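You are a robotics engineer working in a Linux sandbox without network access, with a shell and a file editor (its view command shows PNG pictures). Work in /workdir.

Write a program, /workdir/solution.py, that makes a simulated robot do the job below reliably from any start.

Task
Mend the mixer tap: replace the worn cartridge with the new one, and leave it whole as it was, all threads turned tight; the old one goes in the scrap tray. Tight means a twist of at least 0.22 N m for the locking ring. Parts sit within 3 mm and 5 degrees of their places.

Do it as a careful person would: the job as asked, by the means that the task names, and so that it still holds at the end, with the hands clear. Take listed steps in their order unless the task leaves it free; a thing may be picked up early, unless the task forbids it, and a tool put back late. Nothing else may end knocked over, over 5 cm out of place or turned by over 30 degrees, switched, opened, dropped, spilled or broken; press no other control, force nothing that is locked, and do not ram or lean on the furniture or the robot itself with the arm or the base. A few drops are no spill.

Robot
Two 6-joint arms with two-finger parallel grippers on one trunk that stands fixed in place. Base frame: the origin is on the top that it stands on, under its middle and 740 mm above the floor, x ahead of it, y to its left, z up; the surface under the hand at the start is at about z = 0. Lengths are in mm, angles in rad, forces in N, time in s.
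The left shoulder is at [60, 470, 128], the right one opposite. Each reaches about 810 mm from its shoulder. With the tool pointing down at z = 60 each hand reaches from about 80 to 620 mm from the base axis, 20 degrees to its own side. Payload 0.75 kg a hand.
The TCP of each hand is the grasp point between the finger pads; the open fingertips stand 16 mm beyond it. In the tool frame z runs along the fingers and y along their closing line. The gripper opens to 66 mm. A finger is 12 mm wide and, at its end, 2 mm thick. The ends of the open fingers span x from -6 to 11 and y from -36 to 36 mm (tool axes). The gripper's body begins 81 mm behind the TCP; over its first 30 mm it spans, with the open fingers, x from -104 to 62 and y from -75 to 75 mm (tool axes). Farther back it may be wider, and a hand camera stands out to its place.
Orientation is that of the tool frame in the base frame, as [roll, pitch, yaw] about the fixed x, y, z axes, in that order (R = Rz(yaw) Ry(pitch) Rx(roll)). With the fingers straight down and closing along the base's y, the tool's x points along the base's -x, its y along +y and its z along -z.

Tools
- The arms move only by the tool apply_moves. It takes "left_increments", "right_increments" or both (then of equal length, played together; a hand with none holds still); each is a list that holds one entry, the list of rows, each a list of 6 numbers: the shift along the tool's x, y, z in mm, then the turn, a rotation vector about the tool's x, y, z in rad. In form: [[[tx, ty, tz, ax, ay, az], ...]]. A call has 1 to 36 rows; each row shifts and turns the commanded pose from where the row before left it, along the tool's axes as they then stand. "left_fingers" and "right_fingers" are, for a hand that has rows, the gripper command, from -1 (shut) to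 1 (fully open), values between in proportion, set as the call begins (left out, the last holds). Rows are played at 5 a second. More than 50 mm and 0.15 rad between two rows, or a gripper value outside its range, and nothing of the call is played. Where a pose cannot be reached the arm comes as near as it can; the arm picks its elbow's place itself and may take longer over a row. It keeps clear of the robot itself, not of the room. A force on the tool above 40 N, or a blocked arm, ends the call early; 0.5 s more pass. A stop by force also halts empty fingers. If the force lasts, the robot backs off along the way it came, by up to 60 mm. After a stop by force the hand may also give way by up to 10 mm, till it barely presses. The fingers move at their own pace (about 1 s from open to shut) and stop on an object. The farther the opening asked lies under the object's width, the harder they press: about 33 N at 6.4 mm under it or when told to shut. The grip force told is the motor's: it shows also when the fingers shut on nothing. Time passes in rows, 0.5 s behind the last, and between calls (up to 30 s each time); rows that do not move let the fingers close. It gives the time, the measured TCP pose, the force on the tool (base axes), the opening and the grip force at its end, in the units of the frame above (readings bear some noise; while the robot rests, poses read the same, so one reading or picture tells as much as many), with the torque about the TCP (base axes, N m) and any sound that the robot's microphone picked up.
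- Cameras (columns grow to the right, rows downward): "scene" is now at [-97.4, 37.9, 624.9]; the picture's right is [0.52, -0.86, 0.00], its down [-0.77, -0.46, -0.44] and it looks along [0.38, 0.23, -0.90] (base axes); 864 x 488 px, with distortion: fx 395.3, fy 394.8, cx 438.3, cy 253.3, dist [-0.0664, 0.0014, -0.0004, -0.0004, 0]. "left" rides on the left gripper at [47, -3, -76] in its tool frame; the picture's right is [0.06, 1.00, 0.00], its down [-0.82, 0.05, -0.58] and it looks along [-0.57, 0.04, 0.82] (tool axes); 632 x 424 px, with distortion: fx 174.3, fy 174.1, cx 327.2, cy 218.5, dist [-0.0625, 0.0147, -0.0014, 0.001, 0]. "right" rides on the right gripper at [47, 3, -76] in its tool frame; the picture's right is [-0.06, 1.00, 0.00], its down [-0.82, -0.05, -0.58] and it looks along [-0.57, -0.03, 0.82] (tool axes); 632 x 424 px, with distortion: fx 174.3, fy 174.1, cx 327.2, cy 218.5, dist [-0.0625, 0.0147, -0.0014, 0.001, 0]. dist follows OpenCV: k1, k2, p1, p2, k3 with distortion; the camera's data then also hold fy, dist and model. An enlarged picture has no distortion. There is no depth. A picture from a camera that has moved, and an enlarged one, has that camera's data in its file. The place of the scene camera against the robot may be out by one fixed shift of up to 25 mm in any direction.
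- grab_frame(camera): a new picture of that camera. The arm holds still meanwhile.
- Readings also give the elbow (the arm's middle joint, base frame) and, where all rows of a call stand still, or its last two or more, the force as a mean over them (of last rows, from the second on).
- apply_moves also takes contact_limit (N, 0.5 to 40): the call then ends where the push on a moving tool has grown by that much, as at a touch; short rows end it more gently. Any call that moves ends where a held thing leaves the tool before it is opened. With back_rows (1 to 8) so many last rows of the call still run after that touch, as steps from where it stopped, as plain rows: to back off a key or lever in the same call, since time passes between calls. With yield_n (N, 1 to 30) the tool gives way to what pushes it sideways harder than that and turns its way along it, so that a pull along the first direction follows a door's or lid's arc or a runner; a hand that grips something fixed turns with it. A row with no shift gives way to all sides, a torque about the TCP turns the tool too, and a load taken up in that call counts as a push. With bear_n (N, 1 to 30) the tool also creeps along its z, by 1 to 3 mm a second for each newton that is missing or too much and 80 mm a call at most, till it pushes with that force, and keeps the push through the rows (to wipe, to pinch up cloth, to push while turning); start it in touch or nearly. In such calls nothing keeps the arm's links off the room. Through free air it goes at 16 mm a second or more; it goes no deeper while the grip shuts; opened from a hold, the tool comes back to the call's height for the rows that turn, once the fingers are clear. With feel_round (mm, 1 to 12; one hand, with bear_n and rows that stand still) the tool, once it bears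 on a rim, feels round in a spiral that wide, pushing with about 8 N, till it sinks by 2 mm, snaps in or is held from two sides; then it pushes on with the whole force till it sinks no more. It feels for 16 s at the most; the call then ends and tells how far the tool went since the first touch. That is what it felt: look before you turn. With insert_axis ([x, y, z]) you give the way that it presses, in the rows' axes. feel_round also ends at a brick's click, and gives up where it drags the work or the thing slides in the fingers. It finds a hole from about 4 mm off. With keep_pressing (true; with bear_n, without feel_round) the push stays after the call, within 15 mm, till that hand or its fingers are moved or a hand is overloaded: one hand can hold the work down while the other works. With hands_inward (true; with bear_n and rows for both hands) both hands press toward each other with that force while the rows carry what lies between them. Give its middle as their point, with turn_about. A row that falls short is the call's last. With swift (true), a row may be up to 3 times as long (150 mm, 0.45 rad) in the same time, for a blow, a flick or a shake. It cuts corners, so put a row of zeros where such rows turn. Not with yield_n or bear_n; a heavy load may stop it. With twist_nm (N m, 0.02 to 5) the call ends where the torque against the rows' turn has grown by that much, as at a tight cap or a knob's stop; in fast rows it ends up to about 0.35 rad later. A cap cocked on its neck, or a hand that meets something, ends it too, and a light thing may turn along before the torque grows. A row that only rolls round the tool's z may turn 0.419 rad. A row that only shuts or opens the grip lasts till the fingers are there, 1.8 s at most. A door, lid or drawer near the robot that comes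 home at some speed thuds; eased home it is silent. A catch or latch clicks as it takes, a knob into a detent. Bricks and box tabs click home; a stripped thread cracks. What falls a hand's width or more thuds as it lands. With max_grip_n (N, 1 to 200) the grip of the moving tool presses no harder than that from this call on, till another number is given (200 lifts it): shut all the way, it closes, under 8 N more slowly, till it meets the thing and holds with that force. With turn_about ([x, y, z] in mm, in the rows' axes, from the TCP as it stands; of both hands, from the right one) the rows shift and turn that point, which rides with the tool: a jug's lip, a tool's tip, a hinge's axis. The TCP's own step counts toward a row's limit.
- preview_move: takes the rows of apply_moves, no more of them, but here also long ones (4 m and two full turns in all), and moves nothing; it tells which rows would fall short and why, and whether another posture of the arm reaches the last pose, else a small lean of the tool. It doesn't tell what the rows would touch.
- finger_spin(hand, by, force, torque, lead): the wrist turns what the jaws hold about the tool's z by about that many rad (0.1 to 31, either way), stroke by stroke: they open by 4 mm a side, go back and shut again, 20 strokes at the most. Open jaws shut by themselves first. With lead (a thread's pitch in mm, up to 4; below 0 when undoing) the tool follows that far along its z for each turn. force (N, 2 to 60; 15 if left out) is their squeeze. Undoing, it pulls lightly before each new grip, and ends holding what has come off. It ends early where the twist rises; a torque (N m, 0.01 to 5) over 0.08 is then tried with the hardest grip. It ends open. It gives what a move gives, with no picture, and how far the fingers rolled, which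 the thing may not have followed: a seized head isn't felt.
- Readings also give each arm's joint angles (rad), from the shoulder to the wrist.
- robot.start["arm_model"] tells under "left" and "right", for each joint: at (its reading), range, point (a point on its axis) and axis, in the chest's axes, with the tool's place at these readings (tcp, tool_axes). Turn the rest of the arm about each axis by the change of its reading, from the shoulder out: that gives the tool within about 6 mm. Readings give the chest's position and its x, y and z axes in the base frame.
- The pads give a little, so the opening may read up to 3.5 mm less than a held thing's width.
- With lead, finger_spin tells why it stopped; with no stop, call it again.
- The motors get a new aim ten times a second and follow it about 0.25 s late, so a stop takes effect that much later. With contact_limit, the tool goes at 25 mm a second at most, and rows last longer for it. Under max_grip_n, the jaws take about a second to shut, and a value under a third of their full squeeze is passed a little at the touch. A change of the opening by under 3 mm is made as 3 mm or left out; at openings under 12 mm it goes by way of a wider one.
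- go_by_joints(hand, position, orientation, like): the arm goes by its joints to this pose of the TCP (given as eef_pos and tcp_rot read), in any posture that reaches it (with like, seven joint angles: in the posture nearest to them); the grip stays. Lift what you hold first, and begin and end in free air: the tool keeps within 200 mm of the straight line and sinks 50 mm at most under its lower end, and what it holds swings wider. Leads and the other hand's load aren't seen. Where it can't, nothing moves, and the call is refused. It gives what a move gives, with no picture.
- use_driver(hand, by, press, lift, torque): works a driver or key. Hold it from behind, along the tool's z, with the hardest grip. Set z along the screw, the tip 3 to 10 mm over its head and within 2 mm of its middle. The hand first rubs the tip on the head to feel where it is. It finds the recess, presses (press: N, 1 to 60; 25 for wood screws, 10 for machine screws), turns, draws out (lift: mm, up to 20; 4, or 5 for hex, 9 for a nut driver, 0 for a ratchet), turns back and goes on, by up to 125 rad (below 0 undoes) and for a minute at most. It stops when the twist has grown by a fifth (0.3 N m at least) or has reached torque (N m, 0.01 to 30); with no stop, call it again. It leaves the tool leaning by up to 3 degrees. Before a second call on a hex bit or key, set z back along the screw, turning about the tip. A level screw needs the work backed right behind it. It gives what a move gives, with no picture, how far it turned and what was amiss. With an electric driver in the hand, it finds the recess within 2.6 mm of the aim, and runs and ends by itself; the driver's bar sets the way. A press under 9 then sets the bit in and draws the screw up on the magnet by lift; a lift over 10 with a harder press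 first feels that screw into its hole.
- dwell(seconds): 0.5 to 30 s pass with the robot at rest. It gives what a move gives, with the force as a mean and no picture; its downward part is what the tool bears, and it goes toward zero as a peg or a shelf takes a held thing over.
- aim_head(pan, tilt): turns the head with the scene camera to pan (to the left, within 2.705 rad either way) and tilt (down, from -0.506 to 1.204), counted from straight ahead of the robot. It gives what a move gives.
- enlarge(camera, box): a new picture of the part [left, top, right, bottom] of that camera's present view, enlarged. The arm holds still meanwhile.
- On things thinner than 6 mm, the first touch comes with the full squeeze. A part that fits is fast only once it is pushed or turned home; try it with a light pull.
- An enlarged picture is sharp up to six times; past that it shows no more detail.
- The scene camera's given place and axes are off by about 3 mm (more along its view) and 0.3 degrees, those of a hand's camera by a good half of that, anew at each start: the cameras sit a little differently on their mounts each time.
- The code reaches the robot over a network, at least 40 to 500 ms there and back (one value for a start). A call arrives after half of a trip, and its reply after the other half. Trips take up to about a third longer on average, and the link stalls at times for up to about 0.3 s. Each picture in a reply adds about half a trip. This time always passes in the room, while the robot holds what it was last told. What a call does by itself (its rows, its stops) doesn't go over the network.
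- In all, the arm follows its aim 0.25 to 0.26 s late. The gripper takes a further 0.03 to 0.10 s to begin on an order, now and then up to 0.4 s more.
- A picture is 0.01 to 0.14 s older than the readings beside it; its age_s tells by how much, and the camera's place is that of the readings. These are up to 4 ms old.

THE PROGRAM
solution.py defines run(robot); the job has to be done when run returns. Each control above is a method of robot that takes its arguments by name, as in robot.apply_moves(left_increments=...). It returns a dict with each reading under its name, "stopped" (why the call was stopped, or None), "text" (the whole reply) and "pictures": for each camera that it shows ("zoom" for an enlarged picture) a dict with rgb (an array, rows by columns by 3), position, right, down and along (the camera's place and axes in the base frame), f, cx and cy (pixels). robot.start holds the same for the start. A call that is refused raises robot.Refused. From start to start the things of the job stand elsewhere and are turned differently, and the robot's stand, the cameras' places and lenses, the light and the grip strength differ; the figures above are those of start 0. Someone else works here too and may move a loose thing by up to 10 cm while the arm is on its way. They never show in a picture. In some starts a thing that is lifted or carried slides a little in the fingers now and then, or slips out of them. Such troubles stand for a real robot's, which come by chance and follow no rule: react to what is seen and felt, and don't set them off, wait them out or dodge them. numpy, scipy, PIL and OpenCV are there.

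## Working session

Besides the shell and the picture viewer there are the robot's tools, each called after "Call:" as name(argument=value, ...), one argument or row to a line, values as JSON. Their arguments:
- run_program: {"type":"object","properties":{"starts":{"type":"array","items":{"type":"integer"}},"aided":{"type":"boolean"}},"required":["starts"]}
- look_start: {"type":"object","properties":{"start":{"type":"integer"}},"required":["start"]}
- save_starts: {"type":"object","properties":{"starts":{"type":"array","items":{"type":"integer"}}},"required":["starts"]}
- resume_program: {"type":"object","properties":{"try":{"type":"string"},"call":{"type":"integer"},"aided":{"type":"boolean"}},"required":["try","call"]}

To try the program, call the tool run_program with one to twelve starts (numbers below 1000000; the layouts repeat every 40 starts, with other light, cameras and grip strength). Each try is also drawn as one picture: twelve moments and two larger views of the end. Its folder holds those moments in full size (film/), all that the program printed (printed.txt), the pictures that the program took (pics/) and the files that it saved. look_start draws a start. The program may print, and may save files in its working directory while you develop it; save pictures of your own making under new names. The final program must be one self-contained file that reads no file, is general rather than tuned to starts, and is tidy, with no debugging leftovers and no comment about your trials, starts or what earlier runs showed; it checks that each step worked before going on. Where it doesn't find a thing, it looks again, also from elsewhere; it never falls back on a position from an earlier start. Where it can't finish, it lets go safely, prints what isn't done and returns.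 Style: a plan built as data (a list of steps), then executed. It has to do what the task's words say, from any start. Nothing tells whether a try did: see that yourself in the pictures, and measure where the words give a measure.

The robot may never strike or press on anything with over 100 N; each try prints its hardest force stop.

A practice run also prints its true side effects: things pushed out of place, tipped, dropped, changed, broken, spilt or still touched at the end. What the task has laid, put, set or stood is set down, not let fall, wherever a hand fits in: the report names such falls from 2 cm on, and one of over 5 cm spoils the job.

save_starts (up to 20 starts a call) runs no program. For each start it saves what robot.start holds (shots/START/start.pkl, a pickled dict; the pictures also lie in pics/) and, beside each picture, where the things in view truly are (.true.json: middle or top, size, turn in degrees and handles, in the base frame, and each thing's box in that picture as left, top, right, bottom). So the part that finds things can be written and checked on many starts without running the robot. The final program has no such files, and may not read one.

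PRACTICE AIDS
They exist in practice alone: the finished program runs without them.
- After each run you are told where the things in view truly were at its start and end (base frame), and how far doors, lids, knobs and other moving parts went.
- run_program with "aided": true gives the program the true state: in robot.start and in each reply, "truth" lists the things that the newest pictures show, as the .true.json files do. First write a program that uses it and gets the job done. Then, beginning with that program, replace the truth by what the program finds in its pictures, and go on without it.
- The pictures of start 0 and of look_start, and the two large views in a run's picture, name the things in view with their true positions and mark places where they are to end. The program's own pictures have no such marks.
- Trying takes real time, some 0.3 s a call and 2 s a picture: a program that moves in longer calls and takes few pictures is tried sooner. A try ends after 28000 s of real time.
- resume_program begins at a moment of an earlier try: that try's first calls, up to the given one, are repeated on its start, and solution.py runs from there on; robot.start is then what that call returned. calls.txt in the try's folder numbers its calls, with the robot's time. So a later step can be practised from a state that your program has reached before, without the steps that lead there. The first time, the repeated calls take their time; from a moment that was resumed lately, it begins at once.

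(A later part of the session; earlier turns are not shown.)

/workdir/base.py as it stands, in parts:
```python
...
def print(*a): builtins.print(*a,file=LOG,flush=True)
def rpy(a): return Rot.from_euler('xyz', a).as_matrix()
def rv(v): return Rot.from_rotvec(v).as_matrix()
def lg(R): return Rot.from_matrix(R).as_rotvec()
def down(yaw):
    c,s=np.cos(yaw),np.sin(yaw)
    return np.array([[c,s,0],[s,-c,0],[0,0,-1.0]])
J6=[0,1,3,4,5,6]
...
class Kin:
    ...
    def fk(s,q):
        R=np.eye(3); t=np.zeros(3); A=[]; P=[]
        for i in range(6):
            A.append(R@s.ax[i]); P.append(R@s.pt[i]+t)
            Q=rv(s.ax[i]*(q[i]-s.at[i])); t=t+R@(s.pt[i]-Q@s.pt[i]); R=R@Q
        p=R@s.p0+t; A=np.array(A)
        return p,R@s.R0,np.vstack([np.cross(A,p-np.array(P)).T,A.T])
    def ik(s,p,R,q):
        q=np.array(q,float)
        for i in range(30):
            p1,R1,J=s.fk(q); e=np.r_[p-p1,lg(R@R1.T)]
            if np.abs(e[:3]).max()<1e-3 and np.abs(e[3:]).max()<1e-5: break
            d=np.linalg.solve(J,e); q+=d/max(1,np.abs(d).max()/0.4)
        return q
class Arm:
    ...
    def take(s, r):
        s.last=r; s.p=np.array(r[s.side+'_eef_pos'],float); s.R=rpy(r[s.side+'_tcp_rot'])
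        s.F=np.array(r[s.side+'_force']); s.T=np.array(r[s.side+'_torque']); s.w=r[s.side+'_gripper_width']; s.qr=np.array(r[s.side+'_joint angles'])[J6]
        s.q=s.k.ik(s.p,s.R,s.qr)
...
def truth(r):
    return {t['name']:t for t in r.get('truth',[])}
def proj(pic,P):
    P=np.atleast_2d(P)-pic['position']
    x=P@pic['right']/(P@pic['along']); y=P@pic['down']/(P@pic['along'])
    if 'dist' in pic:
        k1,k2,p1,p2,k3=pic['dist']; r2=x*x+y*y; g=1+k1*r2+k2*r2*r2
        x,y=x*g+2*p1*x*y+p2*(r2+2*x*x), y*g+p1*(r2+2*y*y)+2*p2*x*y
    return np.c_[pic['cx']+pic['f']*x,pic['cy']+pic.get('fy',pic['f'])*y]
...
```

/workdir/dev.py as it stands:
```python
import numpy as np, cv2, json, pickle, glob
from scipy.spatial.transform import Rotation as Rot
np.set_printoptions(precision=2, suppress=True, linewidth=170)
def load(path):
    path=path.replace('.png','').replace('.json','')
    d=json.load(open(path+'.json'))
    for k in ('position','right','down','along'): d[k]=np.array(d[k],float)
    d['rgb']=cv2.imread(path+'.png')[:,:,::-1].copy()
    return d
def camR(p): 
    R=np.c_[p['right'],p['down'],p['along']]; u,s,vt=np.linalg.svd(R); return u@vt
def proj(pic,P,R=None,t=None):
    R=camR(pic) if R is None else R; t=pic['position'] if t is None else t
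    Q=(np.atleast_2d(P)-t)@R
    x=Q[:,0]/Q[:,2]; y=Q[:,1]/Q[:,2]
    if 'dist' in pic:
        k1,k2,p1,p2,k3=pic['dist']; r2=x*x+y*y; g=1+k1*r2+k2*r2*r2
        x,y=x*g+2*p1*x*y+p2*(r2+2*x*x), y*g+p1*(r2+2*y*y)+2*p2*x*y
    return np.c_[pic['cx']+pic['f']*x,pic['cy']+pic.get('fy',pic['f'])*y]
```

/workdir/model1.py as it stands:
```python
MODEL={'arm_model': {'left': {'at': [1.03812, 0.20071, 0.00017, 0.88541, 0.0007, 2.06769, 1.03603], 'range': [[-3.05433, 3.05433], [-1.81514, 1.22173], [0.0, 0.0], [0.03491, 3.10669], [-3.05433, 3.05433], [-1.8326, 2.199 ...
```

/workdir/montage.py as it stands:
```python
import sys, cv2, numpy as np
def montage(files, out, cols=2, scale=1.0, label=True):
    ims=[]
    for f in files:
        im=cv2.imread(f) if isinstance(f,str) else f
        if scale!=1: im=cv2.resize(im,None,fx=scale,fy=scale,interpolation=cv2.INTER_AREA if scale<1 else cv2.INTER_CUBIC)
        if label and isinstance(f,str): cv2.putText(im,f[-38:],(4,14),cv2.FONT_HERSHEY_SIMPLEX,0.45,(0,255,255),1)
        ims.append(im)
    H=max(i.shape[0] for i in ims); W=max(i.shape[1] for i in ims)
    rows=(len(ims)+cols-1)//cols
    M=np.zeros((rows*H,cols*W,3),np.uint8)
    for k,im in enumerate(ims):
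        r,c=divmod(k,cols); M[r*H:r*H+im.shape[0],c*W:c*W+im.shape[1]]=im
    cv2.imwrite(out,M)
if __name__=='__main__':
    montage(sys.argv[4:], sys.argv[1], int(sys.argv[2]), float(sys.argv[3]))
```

```bash
cd /workdir && sed -n '/^dR=/,$p' runs/010_start1/solution.py; cut -c1-200 runs/010_start1/log.txt | head -50
```

```text
dR=rv(np.radians([-1.5,-2.63,3.53])); dp=np.array([-0.8,-7,4.8])
def run(robot):
    c=np.array([130,130,141])
    a=Arm(robot,'left',MODEL)
    R=dR.T@down(np.pi/2)
    a.cp=a.p+[-1,-0.3,-6.7]
    def at(z,dx=0,dy=0): return np.array([c[0]+dx,c[1]+dy,z])-dp
    sg=-1
    for k in range(6):
        a.roll(2.6-sg*a.q[5]); Rk=a.R.copy(); y=np.arctan2((dR@Rk)[1,0],(dR@Rk)[0,0])
        settle(a,at(148+1.7*k),dR.T@down(y))
        a.go(a.cp,hold=5,fingers=-1,tag='grip'); tr(robot,only='ring')
        qc=a.q+np.array([0,-22,-8,0,3,0])*1e-3
        a.go(a.k.fk(qc)[0],tag='bias')
        for j in range(4):
            r=a.roll(-1.3,dz=0.5); tr(robot,r,'ring')
        z=truth(r)['locking ring']['centre'][2]
        a.go(a.cp+[0,0,4],tag='pull'); r=robot.grab_frame(camera='left'); tr(robot,r,only='ring')
        if truth(r)['locking ring']['centre'][2]>z+2: break
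        a.go(a.cp+[0,0,-10],tag='relax')
        a.go(a.cp,hold=3,fingers=1,tag='open')
    for k in range(5):
        r=a.go(a.cp+[0,0,8],tag='lift');  tr(robot,r,'ring')
    tr(robot); robot.enlarge(camera='left',box=[220,90,430,230])
    a.roll(-sg*a.q[5]+0.2)
    tr(robot); robot.enlarge(camera='left',box=[220,110,430,270])
roll     49.7 p [131.8 134.8 141.7] err [0.3 0.4 5. ] q6 -2.6 lag [  2.3   5.8  10.3  -1.9 -16.2  -1.3] F [ 1.1 -4.4  6.1] T [ 0.3   0.14 -0.01] w 66.0 0.0 
settle 5 err [ 0.3 -0.2  0.1] [-0.44 -0.16 -0.11] F [ 2.8 -8.9  0.1] T [ 0.29  0.17 -0.03]
grip     56.6 p [131.9 137.3 143.3] err [ 1.77  1.32 -4.21] q6 -2.59 lag [  7.2 -18.9   7.6  -2.  -17.2  13.1] F [  3.4 -12.5   2.4] T [ 0.6  -0.14  0.01] w 52.8 30.2 
      T locking ring [130.0, 130.0, 141.0] [52.0, 52.0, 24.0] 90.0 0 [129.0, 153.0]
bias     58.0 p [131.9 137.2 143.3] err [-0.27  1.07 -9.8 ] q6 -2.59 lag [  2.2 -22.4  -7.6  -3.9   2.7   9.2] F [ -1.7  -1.  -20.6] T [-0.3  -0.27  0.06] w 52.8 30.3 
roll     59.7 p [131.7 138.2 143.9] err [-0.49  2.07 -9.69] q6 -1.3 lag [  3.  -22.5  -7.2  -5.3  -3.   20.2] F [ -0.3  -0.1 -17.2] T [-0.48 -0.04 -0.04] w 52.6 30.0 
      T locking ring [130.0, 130.0, 142.0] [52.0, 52.0, 24.0] 164.0 0 [130.0, 153.0]
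roll     61.5 p [130.4 139.1 144.3] err [-1.8   2.96 -9.79] q6 -0.01 lag [  0.3 -22.4  -7.9  -5.9  -7.9  26.2] F [ -2.3   2.4 -13.6] T [-0.16 -0.08 -0.05] w 52.5 29.0 
      T locking ring [130.0, 130.0, 142.0] [52.0, 52.0, 24.0] -124.0 0 [130.0, 154.0]
roll     63.2 p [128.6 137.3 145.3] err [-3.62  1.16 -9.29] q6 1.29 lag [ -2.6 -22.2  -6.5 -12.3  -3.2  24.4] F [ -1.2  -4.7 -13.6] T [ 0.34  0.23 -0.04] w 52.2 28.3 
      T locking ring [130.0, 130.0, 142.0] [52.0, 52.0, 24.0] -51.0 0 [131.0, 154.0]
roll     65.0 p [130.7 135.7 146.2] err [-1.54 -0.44 -8.89] q6 2.59 lag [ -1.3 -23.6  -3.   -5.9   1.9  23.2] F [ -0.5  -3.  -17.1] T [-0.02  0.1  -0.03] w 52.0 27.5 
      T locking ring [130.0, 130.0, 143.0] [52.0, 52.0, 24.0] 23.0 0 [131.0, 155.0]
pull     65.9 p [130.6 135.9 146.9] err [ -1.64  -0.24 -12.19] q6 2.6 lag [ -1.2 -27.5  -9.9  -6.5   9.5  11.7] F [ -1.8   0.6 -23.2] T [-0.49 -0.03  0.04] w 52.0 28.0 
      T locking ring [130.0, 130.0, 143.0] [52.0, 52.0, 24.0] 23.0 0 [131.0, 155.0]
relax    67.2 p [130.7 136.  147.1] err [-1.54 -0.14 -1.99] q6 2.6 lag [ -1.2 -17.   13.   -5.5 -21.1  10.4] F [ -0.6 -10.5   5.6] T [0.5  0.34 0.05] w 52.0 28.1 
open     69.0 p [132.  136.3 147.1] err [-0.24  0.16 -1.99] q6 2.6 lag [  3.2 -15.9  11.7  -6.5 -19.3  15.1] F [ 1.  -7.8  2.2] T [0.27 0.03 0.02] w 66.0 0.1 
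roll     73.3 p [132.9 137.1 146.5] err [ 0.66  0.96 -2.59] q6 -2.59 lag [  6.1 -14.6   8.   -6.2 -16.8   8.6] F [ 0.  -3.4 -1.3] T [-0.04 -0.06  0.  ] w 66.0 0.0 
settle 2 err [ 0.  -0.3 -0.1] [-0.02  0.22  0.24] F [-2.3 11.9 -3.9] T [-0.02 -0.09 -0.09]
grip     77.7 p [132.1 136.9 144.3] err [2.9  5.18 0.63] q6 -2.59 lag [ 11.    3.   -1.8   1.4 -19.5  15. ] F [1.4 5.3 3.1] T [ 0.21 -0.09  0.  ] w 51.4 30.2 
      T locking ring [130.0, 130.0, 143.0] [52.0, 52.0, 24.0] 20.0 0 [131.0, 155.0]
bias     79.0 p [132.1 136.9 144.6] err [-0.27  1.14 -9.5 ] q6 -2.59 lag [  1.8 -16.6 -13.4  -3.3  11.1   8.2] F [ -2.    3.4 -22.5] T [-0.26 -0.26  0.02] w 51.4 30.2 
roll     80.8 p [131.7 138.3 145.8] err [-0.69  2.54 -8.8 ] q6 -1.3 lag [  1.5 -17.3 -10.3  -3.   -0.8  18.8] F [ -0.7   2.4 -22. ] T [-0.57  0.05 -0.01] w 51.4 30.2 
      T locking ring [130.0, 130.0, 143.0] [52.0, 52.0, 24.0] 94.0 0 [131.0, 155.0]
roll     82.7 p [130.6 138.3 146.4] err [-1.81  2.55 -8.7 ] q6 -0.0 lag [  1.7 -20.3  -6.9  -8.8  -7.5  20. ] F [ -3.6   8.4 -18.5] T [-0.32 -0.09 -0.1 ] w 51.4 29.7 
      T locking ring [130.0, 130.0, 144.0] [52.0, 52.0, 24.0] 168.0 0 [132.0, 155.0]
roll     84.5 p [129.7 137.4 147.6] err [-2.73  1.65 -7.99] q6 1.29 lag [  0.7 -19.7  -5.1 -12.8  -6.8  27.5] F [ -1.4   0.1 -12.8] T [-0.09  0.09 -0.11] w 51.4 30.2 
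      T locking ring [130.0, 130.0, 144.0] [52.0, 52.0, 24.0] -118.0 0 [132.0, 156.0]
roll     86.3 p [130.8 136.3 148.1] err [-1.66  0.56 -7.99] q6 2.6 lag [  0.7 -20.8  -3.5  -8.9  -2.5  22.8] F [ -1.4  -0.3 -15.8] T [-0.1   0.2  -0.03] w 51.4 30.2 
      T locking ring [130.0, 130.0, 144.0] [52.0, 52.0, 24.0] -43.0 0 [133.0, 156.0]
pull     87.2 p [130.8 136.3 148.3] err [ -1.66   0.56 -11.79] q6 2.61 lag [  0.4 -24.5 -12.1  -8.4   8.6  13.7] F [ -2.    2.1 -26.4] T [-0.46 -0.14 -0.04] w 51.4 30.1 
      T locking ring [130.0, 130.0, 145.0] [52.0, 52.0, 24.0] -43.0 0 [133.0, 156.0]
relax    88.5 p [130.9 136.4 148.4] err [-1.56  0.66 -1.69] q6 2.6 lag [  0.8 -16.1  12.6  -8.1 -24.6  12.6] F [-0.8 -6.4  6.8] T [ 0.47  0.16 -0.01] w 51.4 30.0 
open     90.2 p [132.4 135.5 148.2] err [-0.06 -0.24 -1.89] q6 2.61 lag [  2.1 -15.6  11.7  -4.1 -17.   10.3] F [ 1.  -8.9  3.3] T [ 0.24  0.18 -0.03] w 66.0 0.1 
roll     94.6 p [133.3 136.  148. ] err [ 0.84  0.26 -2.09] q6 -2.59 lag [  3.8 -14.8  10.   -1.9 -16.   -2.5] F [  1.9 -11.2   4. ] T [0.32 0.05 0.01] w 66.0 0.1 
settle 2 err [-0.3  0.3 -0.7] [ 0.2  -0.01 -0.07] F [  3.  -10.9   0.2] T [-0.23 -0.08  0.03]
grip     98.8 p [130.8 137.8 145.8] err [ 2.13 -1.   -4.78] q6 -2.58 lag [  7.1 -22.    9.2  -2.7  -8.2  14.9] F [  4.1 -15.5   1.2] T [ 0.6  -0.08 -0.01] w 51.4 30.0 
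      T locking ring [130.0, 130.0, 144.0] [52.0, 52.0, 24.0] -43.0 0 [133.0, 156.0]
bias     100.1 p [130.7 137.8 145.9] err [-0.35  1.1  -9.67] q6 -2.58 lag [  1.3 -17.9 -12.5  -2.9   9.6  10.8] F [ -1.7   2.7 -23.5] T [-0.43 -0.05  0.  ] w 51.4 29.6 
roll     101.9 p [130.7 137.4 146.4] err [-0.37  0.7  -9.67] q6 -1.29 lag [  2.1 -19.2 -10.9  -4.8   9.   23.8] F [ -1.    3.3 -24.7] T [-0.43  0.01 -0.08] w 51.4 29.9 
      T locking ring [130.0, 130.0, 145.0] [52.0, 52.0, 24.0] 31.0 0 [133.0, 157.0]
roll     103.8 p [131.1 137.5 147.5] err [ 0.01  0.81 -9.07] q6 0.02 lag [  2.2 -19.5  -8.5  -2.9   5.4  16. ] F [ -0.5   0.4 -20.7] T [-0.52  0.   -0.09] w 51.4 30.1 
      T locking ring [130.0, 130.0, 145.0] [52.0, 52.0, 24.0] 106.0 0 [134.0, 157.0]
roll     105.6 p [130.9 137.6 147.7] err [-0.21  0.92 -9.37] q6 1.31 lag [  2.2 -21.3  -7.6  -3.8   3.   24.8] F [ -1.6   3.7 -23.4] T [-0.55 -0.02 -0.04] w 51.4 30.1 
      T locking ring [130.0, 130.0, 146.0] [52.0, 52.0, 24.0] 180.0 0 [134.0, 158.0]
roll     107.3 p [130.8 137.6 148.9] err [-0.33  0.92 -8.67] q6 2.61 lag [  2.9 -22.1  -4.3  -5.7  -1.9  23.1] F [ -1.3   0.7 -17.8] T [-0.36  0.15 -0.04] w 51.4 30.1 
      T locking ring [130.0, 130.0, 146.0] [52.0, 52.0, 24.0] -105.0 0 [134.0, 158.0]
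pull     108.3 p [130.8 137.7 149.1] err [ -0.33   1.02 -12.47] q6 2.62 lag [  2.9 -25.1 -13.8  -5.5   9.9  18.4] F [ -1.2   3.  -27.2] T [-0.4   0.06 -0.03] w 51.4 29.9 
      T locking ring [130.0, 130.0, 146.0] [52.0, 52.0, 24.0] -105.0 0 [134.0, 158.0]
relax    109.6 p [130.9 137.7 149.2] err [-0.23  1.02 -2.37] q6 2.62 lag [  2.6 -18.1  12.7  -4.3 -25.1  14.7] F [ 1.4 -8.8  3.7] T [ 0.47  0.29 -0.06] w 51.4 29.8 
```

```bash
cd /workdir && cat > an1.py <<'E'
import os,sys
os.chdir('/tmp'); sys.path.insert(0,'/workdir')
from base import *
from model1 import MODEL
import glob, builtins
import matplotlib
E
python3 -c "import matplotlib; print(matplotlib.__version__)"; ls runs/*/data.pkl
cat > plot.py <<'E'
import numpy as np, cv2
def panel(series,title='',W=420,H=320,line=False):
    im=np.full((H,W,3),255,np.uint8)
    X=np.concatenate([np.asarray(s[0],float) for s in series]); Y=np.concatenate([np.asarray(s[1],float) for s in series])
    x0,x1,y0,y1=X.min(),X.max()+1e-9,Y.min(),Y.max()+1e-9
    fx=lambda x:int(45+(x-x0)/(x1-x0)*(W-55)); fy=lambda y:int(H-25-(y-y0)/(y1-y0)*(H-45))
    def ticks(a,b):
        s=10**np.floor(np.log10((b-a)/2)); s*= 1 if (b-a)/s<8 else 2 if (b-a)/s<14 else 5
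        return np.arange(np.ceil(a/s)*s,b,s)
    for x in ticks(x0,x1): cv2.line(im,(fx(x),20),(fx(x),H-25),(225,)*3); cv2.putText(im,f'{x:.4g}',(fx(x)-10,H-8),0,0.38,(0,0,0))
    for y in ticks(y0,y1): cv2.line(im,(45,fy(y)),(W-10,fy(y)),(225,)*3); cv2.putText(im,f'{y:.3g}',(2,fy(y)+4),0,0.38,(0,0,0))
    cols=[(200,0,0),(0,0,220),(0,150,0),(0,140,220),(160,0,160),(120,120,0),(0,0,0),(120,120,255)]
    for k,(x,y) in enumerate(series):
        pts=[(fx(a),fy(b)) for a,b in zip(x,y)]
        for p in pts: cv2.circle(im,p,2,cols[k%8],-1)
        if line: cv2.polylines(im,[np.array(pts,np.int32)],False,cols[k%8],1)
    cv2.putText(im,title,(50,14),0,0.45,(0,0,0)); return im
def save(panels,cols,out='/workdir/v/a.png'):
    while len(panels)%cols: panels.append(np.full_like(panels[0],255))
    cv2.imwrite(out,np.vstack([np.hstack(panels[i:i+cols]) for i in range(0,len(panels),cols)]))
E
cat > an1.py <<'E'
import os,sys
os.chdir('/tmp'); sys.path.insert(0,'/workdir')
from base import *
from model1 import MODEL
from plot import *
k=Kin(MODEL,'left')
S=[]
for r in ('006_start10','007_start1','008_start1','009_start1'):
    try: D=pickle.load(open(f'/workdir/runs/{r}/data.pkl','rb'))
    except Exception as e: sys.stdout.write(str(e)+'\n'); continue
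    L=[];T=[]
    for tag,q,qc,F,Tq,w in D:
        if np.abs(qc-q).max()>0.06: continue
        J=k.fk(q)[2]; tau=J.T@np.r_[F/1000,Tq]
        L.append((qc-q)*1000); T.append(tau)
    S.append((np.array(L),np.array(T)))
save([panel([(L[:,i],T[:,i]) for L,T in S],f'joint {i}') for i in range(6)],3)
E
python3 an1.py
```

```text
runs/009_start1/data.pkl
runs/010_start1/data.pkl
runs/011_start1/data.pkl
runs/012_start1/data.pkl
[Errno 2] No such file or directory: '/workdir/runs/006_start10/data.pkl'
[Errno 2] No such file or directory: '/workdir/runs/007_start1/data.pkl'
[Errno 2] No such file or directory: '/workdir/runs/008_start1/data.pkl'Traceback (most recent call last):
  File "<string>", line 1, in <module>
    import matplotlib; print(matplotlib.__version__)
    ^^^^^^^^^^^^^^^^^
ModuleNotFoundError: No module named 'matplotlib'
```

View /workdir/v/a.png

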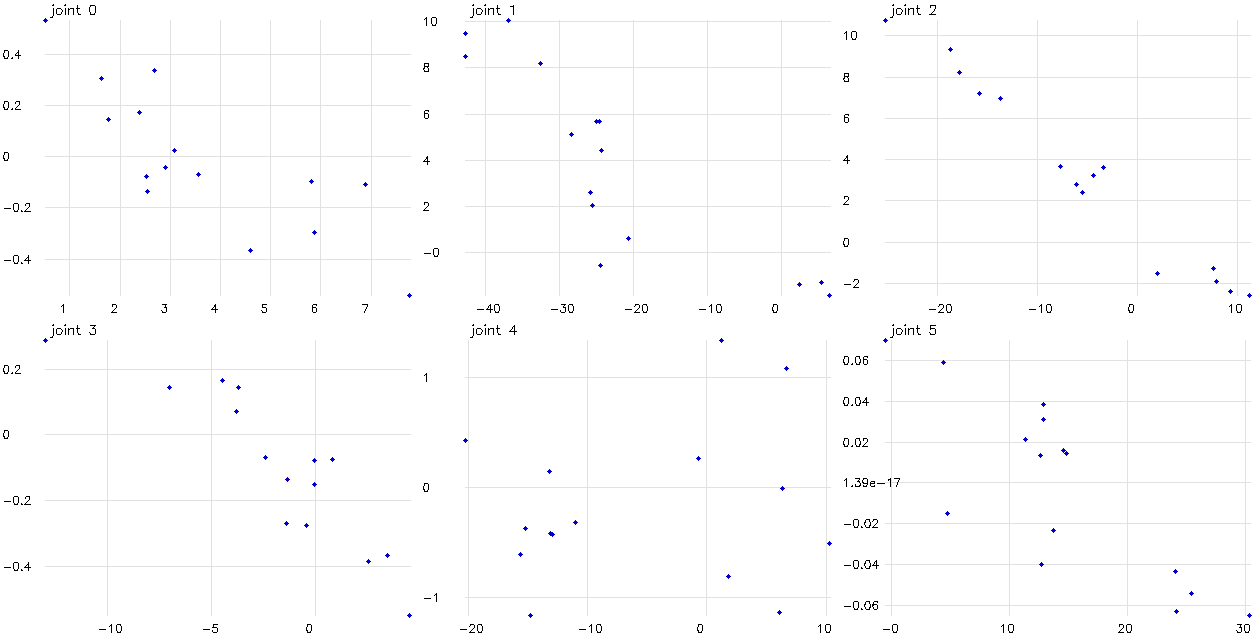

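```bash
cd /workdir && cat > rec.py <<'E'

class Rec:
    """dev only: records every call and reply"""
    def __init__(s,robot):
        s._r=robot; s.start=robot.start; s.Refused=robot.Refused; s.f=open('rec.pkl','wb'); s.note=None; s.keep('start',{},robot.start)
    def keep(s,name,kw,r):
        d={k:v for k,v in r.items() if k!='pictures'}
        d['pictures']={c:{k:v for k,v in p.items() if k!='rgb'} for c,p in r.get('pictures',{}).items()}
        pickle.dump((name,kw,d,s.note),s.f); s.f.flush(); s.note=None
    def __getattr__(s,name):
        def call(**kw):
            r=getattr(s._r,name)(**kw); s.keep(name,kw,r); return r
        return call
E
cat > exp.py <<'E'
def run(robot):
    robot=Rec(robot)
    T=truth(robot.start); c=np.array(T['locking ring']['centre']); ty=np.radians(T['locking ring']['yaw'])
    a=Arm(robot,'left'); rng=np.random.default_rng(int(abs(a.p[0])*10))
    print(robot.preview_move(left_increments=[[[0,0,0,0,0,0]]]))
    S=np.array([60,470.]); spout=-np.array([np.cos(ty),np.sin(ty)])
    things=[np.array(T[n]['centre'][:2]) for n in ('new cartridge','scrap tray') if n in T]
    def go(p,R,**k):
        rows=a.rows(p,R,k.pop('step',40),0.14,k.pop('hold',0))
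        for i in range(0,len(rows),36):
            robot.note=(np.array(p,float),R); r=robot.apply_moves(left_increments=[rows[i:i+36]],**k); a.take(r)
        a.cp=np.array(p,float); a.cR=R
        if r['stopped']: print(r['text']); raise SystemExit
    poses=[]
    while len(poses)<22:
        p=np.r_[c[:2]+rng.uniform(-330,330,2),rng.uniform(100,300)]; d=c[:2]-p[:2]; r=np.linalg.norm(p[:2]-S)
        if not 230<r<510 or not 60<np.linalg.norm(d)<330 or np.linalg.norm(p[:2])<190 or p[0]<40: continue
        if ty<0 and p[0]>c[0]+50: continue
        s=np.clip((p[:2]-c[:2])@spout,0,190); near=np.linalg.norm(p[:2]-c[:2]-s*spout)
        if near<140 and p[2]<245: continue
        yaw=np.arctan2(-d[1],-d[0])+rng.uniform(-0.3,0.3)
        R=rv(np.r_[rng.normal(0,0.12,2)*(len(poses)%2),0])@down(yaw)
        az=np.arctan2(*(p[:2]-S)[::-1]); q0=a.q.copy(); q0[0]=-az; q0[5]=((yaw-az)%(2*np.pi))-np.pi
        q=a.k.ik(p,R,q0); q[5]=(q[5]+np.pi)%(2*np.pi)-np.pi
        qh=a.k.ik([p[0],p[1],max(p[2],240)],R,q)
        if any((x<a.k.lim[:,0]+0.08).any() or (x>a.k.lim[:,1]-0.02).any() for x in (q,qh)): continue
        poses.append((q[5],p,R,q))
    poses.sort(key=lambda t:t[0]*(1 if a.q[5]<0 else -1))
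    for i,(_,p,R,q) in enumerate(poses):
        if a.cp[2]<240: go([*a.cp[:2],240],a.cR)
        q0=a.k.ik(a.cp,a.cR,a.q); q1=a.k.ik([p[0],p[1],max(p[2],240)],R,q)
        n=int(np.ceil(np.abs((q1-q0)*[2,2,2,1,1,1]).max()/1.5))
        for j in range(1,n+1):
            P,Q,_=a.k.fk(q0+(q1-q0)*j/n); go([P[0],P[1],max(P[2],240)],Q)
        go(p,R,hold=2)
        pic=robot.grab_frame(camera='left')['pictures']['left']
        C=np.array([[x,y,40] for x in(-95,95) for y in(-105,105)]+[[0,0,215]])+[c[0],c[1],0]; uv=proj(pic,C); lo=uv.min(0)-10; hi=uv.max(0)+10
        m=(lo+hi)/2; h=max(hi[0]-lo[0],(hi[1]-lo[1])*1.5)/2
        try: robot.enlarge(camera='left',box=[int(max(0,m[0]-h)),int(max(0,m[1]-h/1.5)),int(min(632,m[0]+h)),int(min(424,m[1]+h/1.5))])
        except Exception as e: print(e)
        if i%7==3:
            q0=a.k.ik(a.cp,a.cR,a.q); amp=np.array([10,35,25,10,12,15])*1e-3
            for t in range(24):
                ph=(t+1)/24+np.array([0,0,0.5,0,0.5,0]); tri=np.arcsin(np.sin(2*np.pi*ph))*2/np.pi
                P,Q,_=a.k.fk(q0+amp*tri); go(P,Q,hold=0)
    go(a.cp,a.cR,hold=6,left_fingers=-1); robot.enlarge(camera='left',box=[270,170,376,241]); robot.grab_frame(camera='left')
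    go(a.cp,a.cR,hold=6,left_fingers=1); robot.enlarge(camera='left',box=[230,140,420,267]); robot.grab_frame(camera='left')
E
cat base.py rec.py exp.py > solution.py
```

```text
(no output)
```

Call:
run_program(
  starts=[0,1,4,12],
  aided=true,
)

```text
start 0: the program ran to its end; ended at 128 s after 179 calls; force stops 0; side effects: none; picture: runs/013_start0/film.png
truly, at the start (base frame, mm): new cartridge middle [401.0, 157.0, 34.0], turned 57.0 degrees; locking ring middle [320.0, 20.0, 141.0], turned -90.0 degrees; tap lever middle [320.0, 58.0, 177.0], turned -90.0 degrees; tray top [227.0, 398.0, 4.0], turned -119.0 degrees; scrap tray middle [227.0, 398.0, 13.0], turned -119.0 degrees; leaflet middle [577.0, 167.0, 133.0], turned -85.0 degrees
truly, at the end (base frame, mm): new cartridge middle [401.0, 157.0, 34.0], turned 57.0 degrees; locking ring middle [320.0, 20.0, 141.0], turned -90.0 degrees; tap lever middle [320.0, 58.0, 177.0], turned -90.0 degrees; tray top [227.0, 398.0, 4.0], turned -119.0 degrees; leaflet middle [577.0, 167.0, 133.0], turned -85.0 degrees; scrap tray middle [227.0, 398.0, 13.0], turned -119.0 degrees

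start 1: the program ran to its end; ended at 182 s after 182 calls; force stops 0; side effects: none; picture: runs/013_start1/film.png
truly, at the start (base frame, mm): new cartridge middle [260.0, -45.0, 34.0], turned 21.0 degrees; locking ring middle [130.0, 130.0, 141.0], turned 90.0 degrees; tap lever middle [130.0, 92.0, 177.0], turned 90.0 degrees; tray top [115.0, -262.0, 4.0], turned 89.0 degrees; shelf stud box middle [340.0, -520.0, 14.0], turned 8.0 degrees; scrap tray middle [115.0, -262.0, 13.0], turned 89.0 degrees
truly, at the end (base frame, mm): new cartridge middle [260.0, -45.0, 34.0], turned 21.0 degrees; locking ring middle [130.0, 130.0, 141.0], turned 90.0 degrees; tap lever middle [130.0, 92.0, 177.0], turned 90.0 degrees; tray top [115.0, -262.0, 4.0], turned 89.0 degrees; shelf stud box middle [340.0, -520.0, 14.0], turned 8.0 degrees; scrap tray middle [115.0, -262.0, 13.0], turned 89.0 degrees

start 4: the program ran to its end; ended at 173 s after 170 calls; force stops 0; side effects: none; picture: runs/013_start4/film.png
truly, at the start (base frame, mm): new cartridge middle [89.0, 113.0, 34.0], turned 2.0 degrees; locking ring middle [170.0, -30.0, 141.0], turned -90.0 degrees; tap lever middle [170.0, 8.0, 177.0], turned -90.0 degrees; tray top [116.0, 251.0, 4.0], turned -83.0 degrees; scrap tray middle [116.0, 251.0, 13.0], turned -83.0 degrees
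truly, at the end (base frame, mm): new cartridge middle [89.0, 113.0, 34.0], turned 2.0 degrees; locking ring middle [170.0, -30.0, 141.0], turned -90.0 degrees; tap lever middle [170.0, 8.0, 177.0], turned -90.0 degrees; tray top [116.0, 251.0, 4.0], turned -83.0 degrees; scrap tray middle [116.0, 251.0, 13.0], turned -83.0 degrees; leaflet middle [397.0, -27.0, 133.0], turned -79.0 degrees

start 12: the program ran to its end; ended at 173 s after 186 calls; force stops 0; side effects: none; picture: runs/013_start12/film.png
truly, at the start (base frame, mm): new cartridge middle [163.0, 41.0, 34.0], turned 60.0 degrees; locking ring middle [80.0, 180.0, 141.0], turned 90.0 degrees; tap lever middle [80.0, 142.0, 177.0], turned 90.0 degrees; tray top [79.0, -175.0, 4.0], turned 92.0 degrees; shelf stud box middle [290.0, -470.0, 14.0], turned 8.0 degrees
truly, at the end (base frame, mm): new cartridge middle [163.0, 41.0, 34.0], turned 60.0 degrees; locking ring middle [80.0, 180.0, 141.0], turned 90.0 degrees; tap lever middle [80.0, 142.0, 177.0], turned 90.0 degrees; tray top [79.0, -175.0, 4.0], turned 92.0 degrees; shelf stud box middle [290.0, -470.0, 14.0], turned 8.0 degrees; scrap tray middle [79.0, -175.0, 13.0], turned 92.0 degrees
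```

```bash
cd /workdir; ls runs; tail -n 2 runs/01[3-6]*/calls.txt; head -c 1500 runs/013*/log.txt
```

```text
002_start0
003_start0
004_start1
005_start1
006_start10
007_start1
008_start1
009_start1
010_start1
011_start1
012_start1
013_start0
013_start1
013_start12
013_start4
==> runs/013_start0/calls.txt <==
178 127.8 s enlarge
179 127.9 s grab_frame

==> runs/013_start1/calls.txt <==
181 181.0 s enlarge
182 181.3 s grab_frame

==> runs/013_start12/calls.txt <==
185 172.8 s enlarge
186 173.1 s grab_frame

==> runs/013_start4/calls.txt <==
169 172.5 s enlarge
170 173.1 s grab_frame
==> runs/013_start0/log.txt <==
{'stopped': None, 'text': 'every row is in reach', 'every row is in reach': '', 'truth': [{'name': 'new cartridge', 'centre': [401.0, 157.0, 34.0], 'size': [35.0, 41.0, 68.0], 'yaw': 57.0, 'tilt': 0, 'foot_top_z': [0.0, 68.0]}, {'name': 'locking ring', 'centre': [320.0, 20.0, 141.0], 'size': [52.0, 52.0, 24.0], 'yaw': -90.0, 'tilt': 0, 'foot_top_z': [129.0, 153.0]}, {'name': 'tap lever', 'centre': [320.0, 58.0, 177.0], 'size': [121.0, 45.0, 45.0], 'yaw': -90.0, 'tilt': 0, 'foot_top_z': [155.0, 200.0]}, {'name': 'tray', 'top': [227.0, 398.0, 4.0], 'size': [134.0, 94.0], 'yaw': -119.0}, {'name': 'scrap tray', 'centre': [227.0, 398.0, 13.0], 'size': [140.0, 100.0, 25.0], 'yaw': -119.0, 'tilt': 0, 'foot_top_z': [0.0, 25.0]}, {'name': 'leaflet', 'centre': [577.0, 167.0, 133.0], 'size': [420.0, 193.0, 265.0], 'yaw': -85.0, 'tilt': 0, 'foot_top_z': [0.0, 265.0]}], 'pictures': {}}

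==> runs/013_start1/log.txt <==
{'stopped': None, 'text': 'every row is in reach', 'every row is in reach': '', 'truth': [{'name': 'new cartridge', 'centre': [260.0, -45.0, 34.0], 'size': [35.0, 41.0, 68.0], 'yaw': 21.0, 'tilt': 0, 'foot_top_z': [0.0, 68.0]}, {'name': 'locking ring', 'centre': [130.0, 130.0, 141.0], 'size': [52.0, 52.0, 24.0], 'yaw': 90.0, 'tilt': 0, 'foot_top_z': [129.0, 153.0]}, {'name': 'tap lever', 'centre': [130.0, 92.0, 177.0], 'size': [121.0, 45.0, 45.0], 'yaw': 90.0, 'tilt': 0, 'foot_top_z': [155.0, 200.0]}, {'name': 'tray', 'top': [115.0, -262.0, 4.0], 'size': [134.0, 94.0], 'yaw': 89.0}, {'name': 'shelf stud box', 'centre': [340.0, -520.0, 14.0], 'size': [65.0, 42.0, 28.0], 'yaw': 8.0, 'tilt': 0, 'foot_top_z': [0.0, 28.0]}, {'name': 'scrap tray', 'centre': [115.0, -262.0, 13.0], 'size': [140.0, 100.0, 25.0], 'yaw': 89.0, 'tilt': 0, 'foot_top_z': [0.0, 25.0]}], 'pictures': {}}

==> runs/013_start12/log.txt <==
{'stopped': None, 'text': 'every row is in reach', 'every row is in reach': '', 'truth': [{'name': 'new cartridge', 'centre': [163.0, 41.0, 34.0], 'size': [35.0, 41.0, 68.0], 'yaw': 60.0, 'tilt': 0, 'foot_top_z': [0.0, 68.0]}, {'name': 'locking ring', 'centre': [80.0, 180.0, 141.0], 'size': [52.0, 52.0, 24.0], 'yaw': 90.0, 'tilt': 0, 'foot_top_z': [129.0, 153.0]}, {'name': 'tap lever', 'centre': [80.0, 142.0, 177.0], 'size': [121.0, 45.0, 45.0], 'yaw': 90.0, 'tilt': 0, 'foot_top_z': [155.0, 200.0]}, {'name': 'tray', 'top': [79.0, -175.0, 4.0], 'size': [134.0, 94.0], 'yaw': 92.0}, {'name': 'shelf stud box', 'centre': [290.0, -470.0, 14.0], 'size': [65.0, 42.0, 28.0], 'yaw': 8.0, 'tilt': 0, 'foot_top_z': [0.0, 28.0]}], 'pictures': {}}

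==> runs/013_start4/log.txt <==
{'stopped': None, 'text': 'every row is in reach', 'every row is in reach': '', 'truth': [{'name': 'new cartridge', 'centre': [89.0, 113.0, 34.0], 'size': [35.0, 41.0, 68.0], 'yaw': 2.0, 'tilt': 0, 'foot_top_z': [0.0, 68.0]}, {'name': 'locking ring', 'centre': [170.0, -30.0, 141.0], 'size': [52.0, 52.0, 24.0], 'yaw': -90.0, 'tilt': 0, 'foot_top_z': [129.0, 153.0]}, {'name': 'tap lever', 'centre': [170.0, 8.0, 177.0], 'size': [121.0, 45.0, 45.0], 'yaw': -90.0, 'tilt': 0, 'foot_top_z': [155.0, 200.0]}, {'name': 'tray', 'top': [116.0, 251.0, 4.0], 'size': [134.0, 94.0], 'yaw': -83.0}, {'name': 'scrap tray', 'centre': [116.0, 251.0, 13.0], 'size': [140.0, 100.0, 25.0], 'yaw': -83.0, 'tilt': 0, 'foot_top_z': [0.0, 25.0]}], 'pictures': {}}
```

```bash
cd /workdir && cat > lib.py <<'E'
import os,sys
_d=os.getcwd(); os.chdir('/tmp'); sys.path.insert(0,'/workdir')
from base import *
os.chdir(_d)
from builtins import print
from plot import *
from dev import load,camR,proj
from scipy.optimize import least_squares
def recs(run):
    out=[]; f=open(f'/workdir/runs/{run}/rec.pkl','rb')
    while True:
        try: out.append(pickle.load(f))
        except EOFError: return out
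E
cat > an1.py <<'E'
from lib import *
S=[]
for run in ('013_start0','013_start1','013_start4','013_start12'):
    D=recs(run); k=Kin(D[0][2],'left'); L=[];T=[];Q=[]
    for name,kw,r,note in D:
        if name!='apply_moves': continue
        q=k.ik(np.array(r['left_eef_pos']),rpy(r['left_tcp_rot']),np.array(r['left_joint angles'])[J6]); qc=k.ik(*note,q)
        J=k.fk(q)[2]; tau=J.T@np.r_[np.array(r['left_force'])/1000,r['left_torque']]
        if np.abs(qc-q).max()>0.08: continue
        L.append((qc-q)*1000); T.append(tau); Q.append(q)
    S.append((np.array(L),np.array(T),np.array(Q)))
save([panel([(L[:,i],T[:,i]) for L,T,Q in S],f'joint {i}') for i in range(6)],3)
L,T,Q=S[0]
save([panel([(np.arange(len(L)),L[:,i]),(np.arange(len(L)),-T[:,i]*[7,5,3.5,15,15,100][i]),(np.arange(1,len(L)),np.clip(np.diff(Q[:,i])*1000,-10,10))],f'joint {i}',900,330,True) for i in range(6)],2,'v/b.png')
E
python3 an1.py
```

```text
(no output)
```

View /workdir/v/a.png

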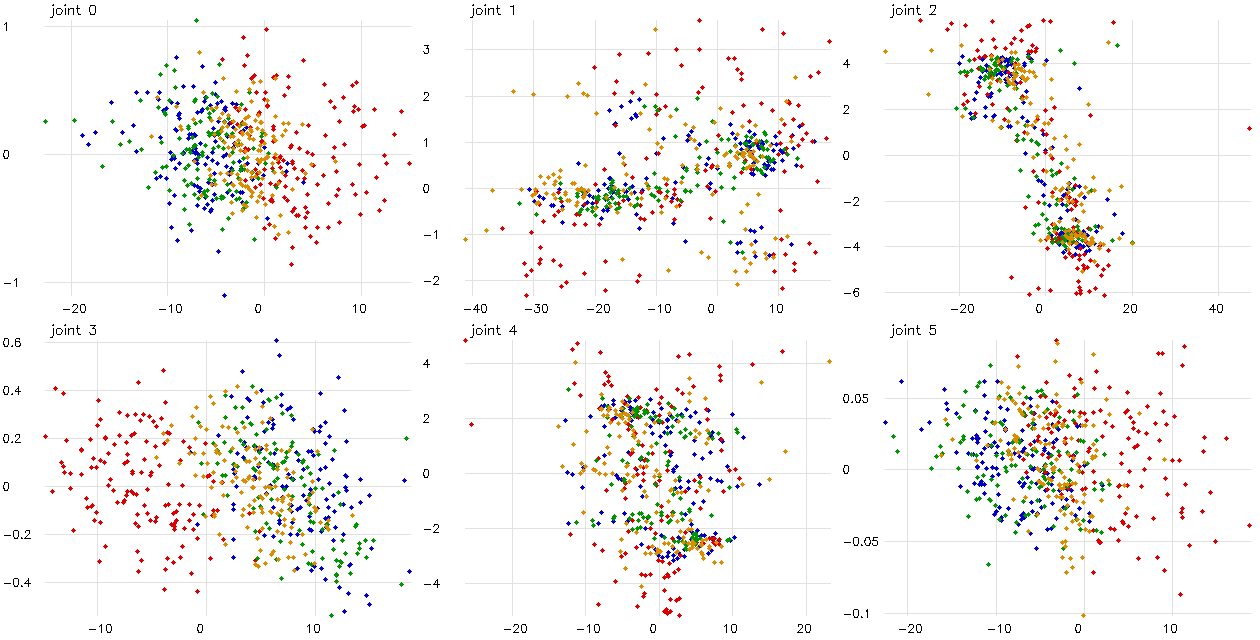

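View /workdir/v/b.png

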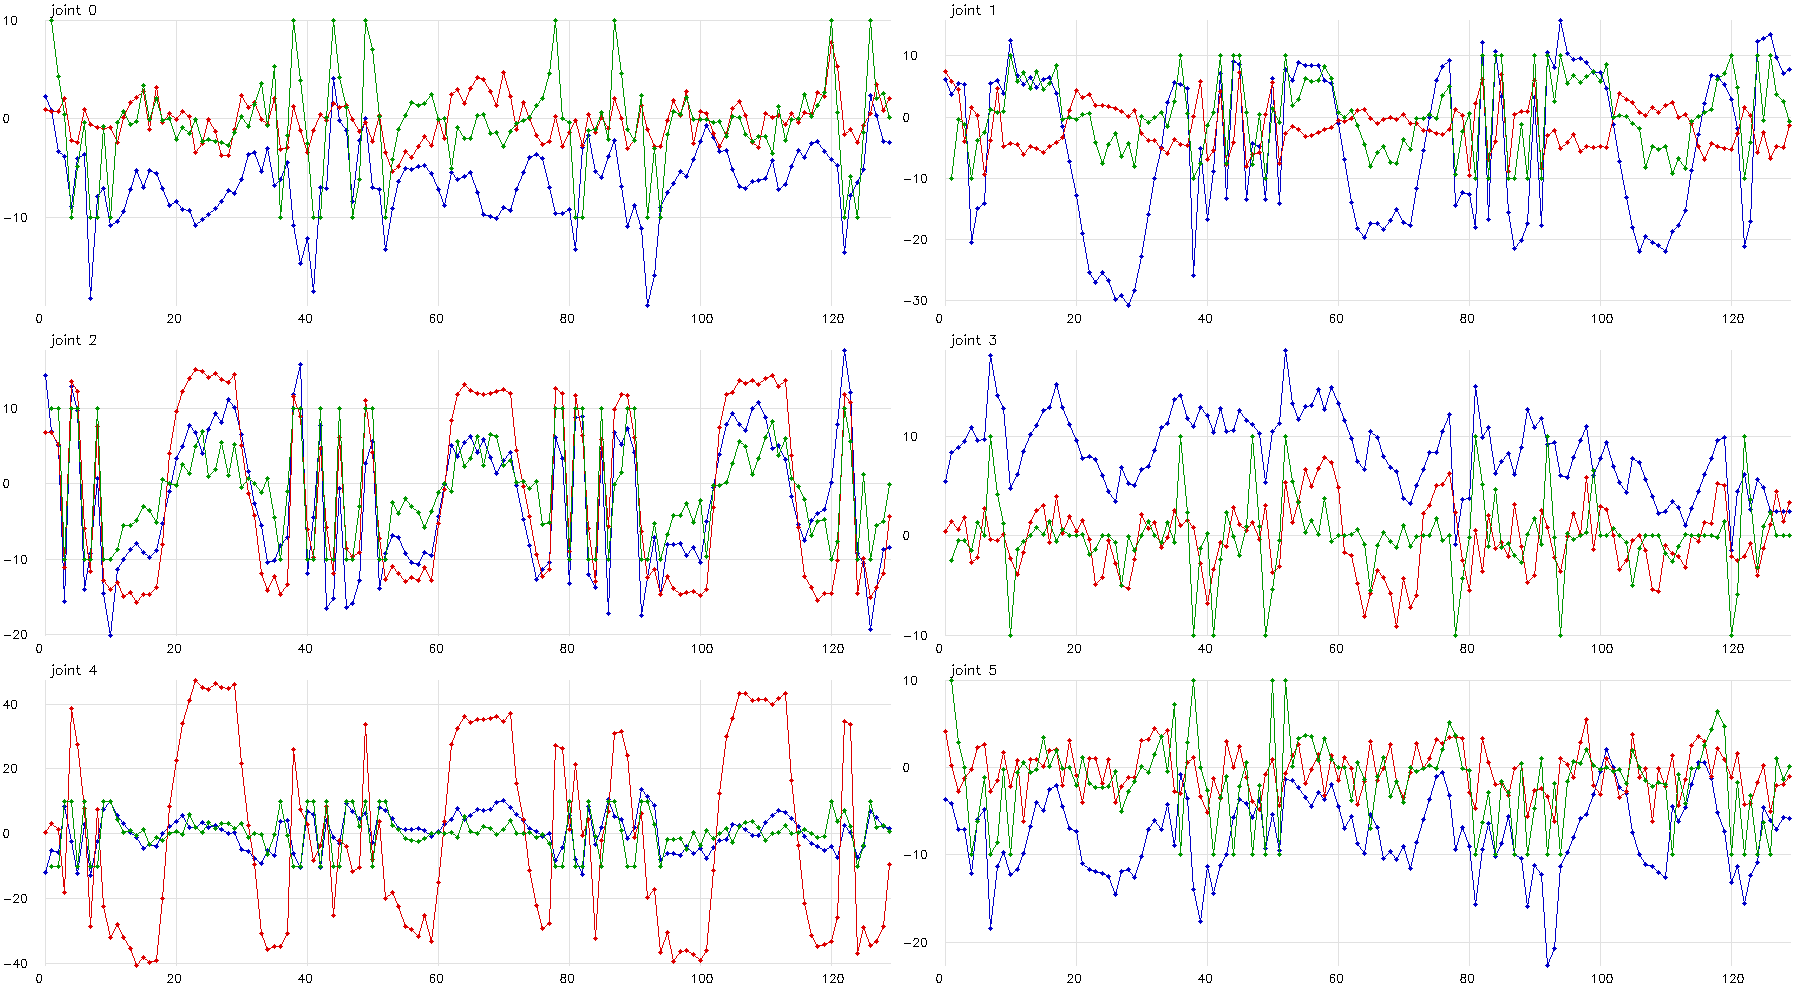

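```bash
cd /workdir && cat > an1.py <<'E'
from lib import *
S=[]
for run in ('013_start0','013_start1','013_start4','013_start12'):
    D=recs(run); k=Kin(D[0][2],'left'); p0=np.array(D[0][2]['left_eef_pos']); R0=rpy(D[0][2]['left_tcp_rot'])
    rows=[]
    for name,kw,r,note in D:
        if name!='apply_moves': continue
        p=np.array(r['left_eef_pos']); R=rpy(r['left_tcp_rot']); q=k.ik(p,R,np.array(r['left_joint angles'])[J6])
        rows.append((p,R,q,note,k.fk(q)[2],np.array(r['left_force']),np.array(r['left_torque']),len(kw['left_increments'][0])))
    def lags(x):
        Q=rv(x[3:]*1e-3); return np.array([np.linalg.solve(J,np.r_[p0+x[:3]+Q@(n[0]-p0)-p,lg(Q@n[1]@R.T)])*1e3 for p,R,q,n,J,*_ in rows])
    s=least_squares(lambda x:(lags(x)[:,[0,3,5,4]]*[1,1,1,.3]).ravel(),np.zeros(6),loss='soft_l1',f_scale=3)
    print(run,p0,s.x,'down',lg(down(np.pi)@R0.T)*1e3)
    x=np.r_[s.x[:3],lg(down(np.pi)@R0.T)*1e3]
    S.append((lags(s.x),np.array([r[2] for r in rows]),np.array([r[4] for r in rows]),np.array([np.r_[r[5],r[6]] for r in rows]),np.array([r[7] for r in rows])))
save([panel([(np.clip(np.diff(Q[:,i])*1000,-12,12)[N[1:]==1],L[1:,i][N[1:]==1]) for L,Q,J,F,N in S],f'joint {i} lag vs step',600,420) for i in range(6)],3)
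pickle.dump(S,open('/tmp/S.pkl','wb'))
E
python3 an1.py
```

```text
013_start0 [286.3 305.6 351.4] [ -1.28  -0.12   2.75  -4.6  -11.25   1.82] down [-5.59 -7.    0.61]
013_start1 [253.6 141.7 350.1] [ -1.86   2.57   6.17 -14.82  -6.72   0.22] down [-10.6   -4.99   1.62]
013_start4 [258.4 329.2 351.5] [-0.98 -0.39  2.42 -4.74 -9.16  1.7 ] down [-4.6  -7.    1.61]
013_start12 [269.6 391.6 351.8] [-0.52 -0.31  2.02 -2.65 -8.89  0.85] down [-1.6 -7.   1.6]
```

View /workdir/v/a.png

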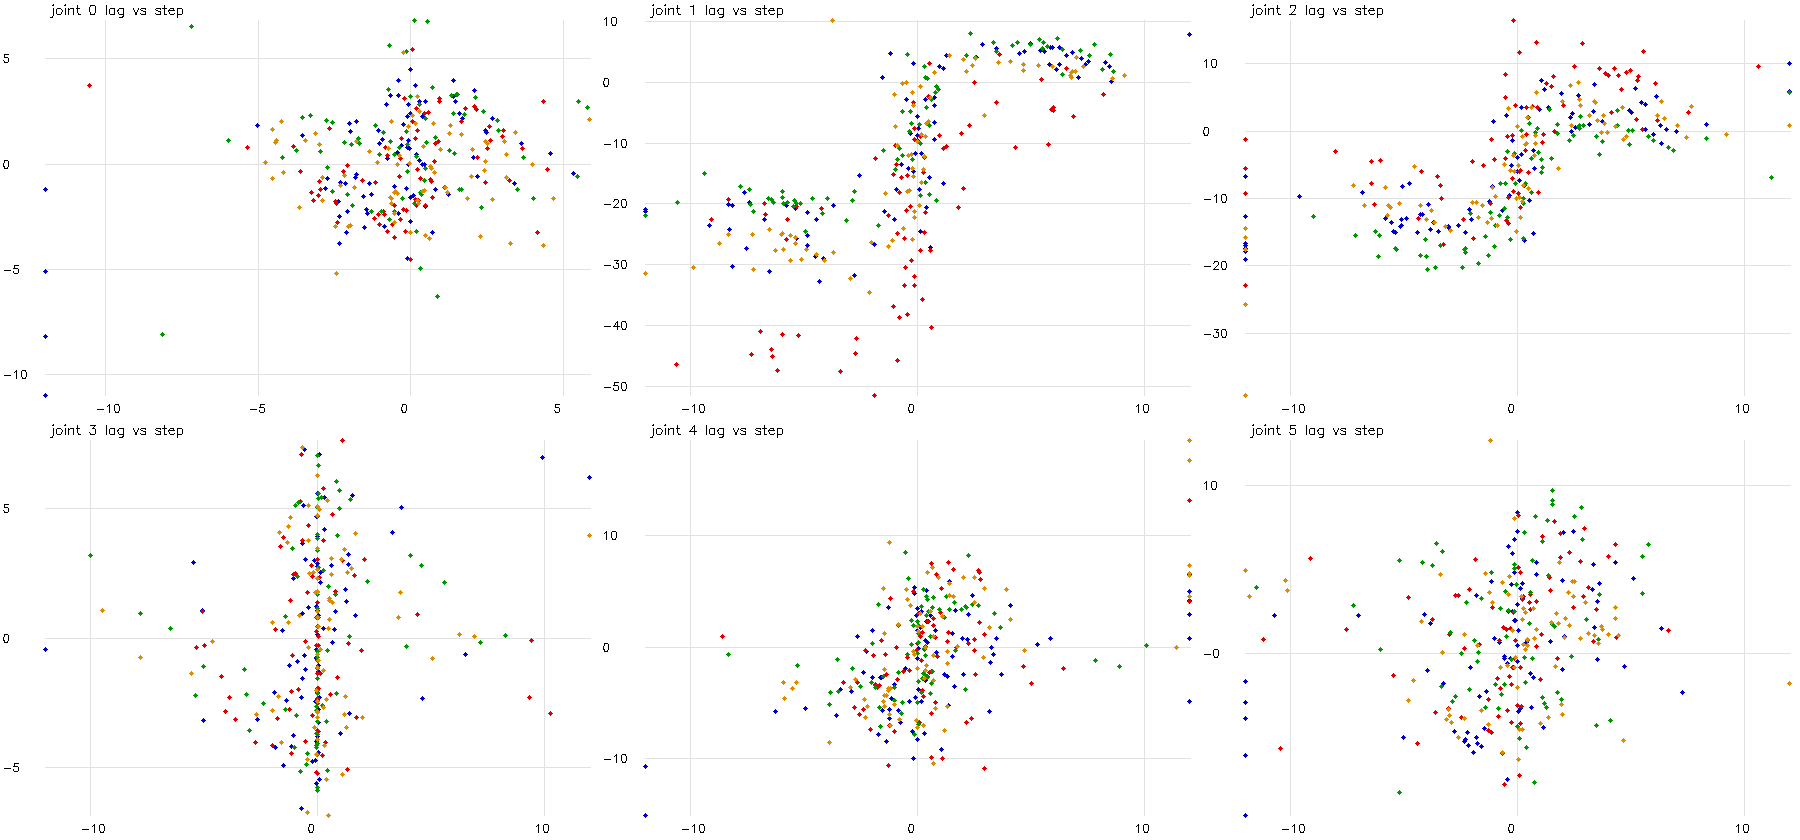

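```bash
cd /workdir && python3 montage.py v/a.png 4 0.75 $(for s in 0 1 4 12; do ls runs/013_start$s/pics/*zoom.png | sed -n '2p;8p;14p;20p'; done); python3 montage.py v/b.png 4 0.75 $(for s in 0 1 4 12; do ls runs/013_start$s/pics/*zoom.png | tail -2;  ls runs/013_start$s/pics/*left.png | sed -n '5p;$p'; done)
```

```text
(no output)
```

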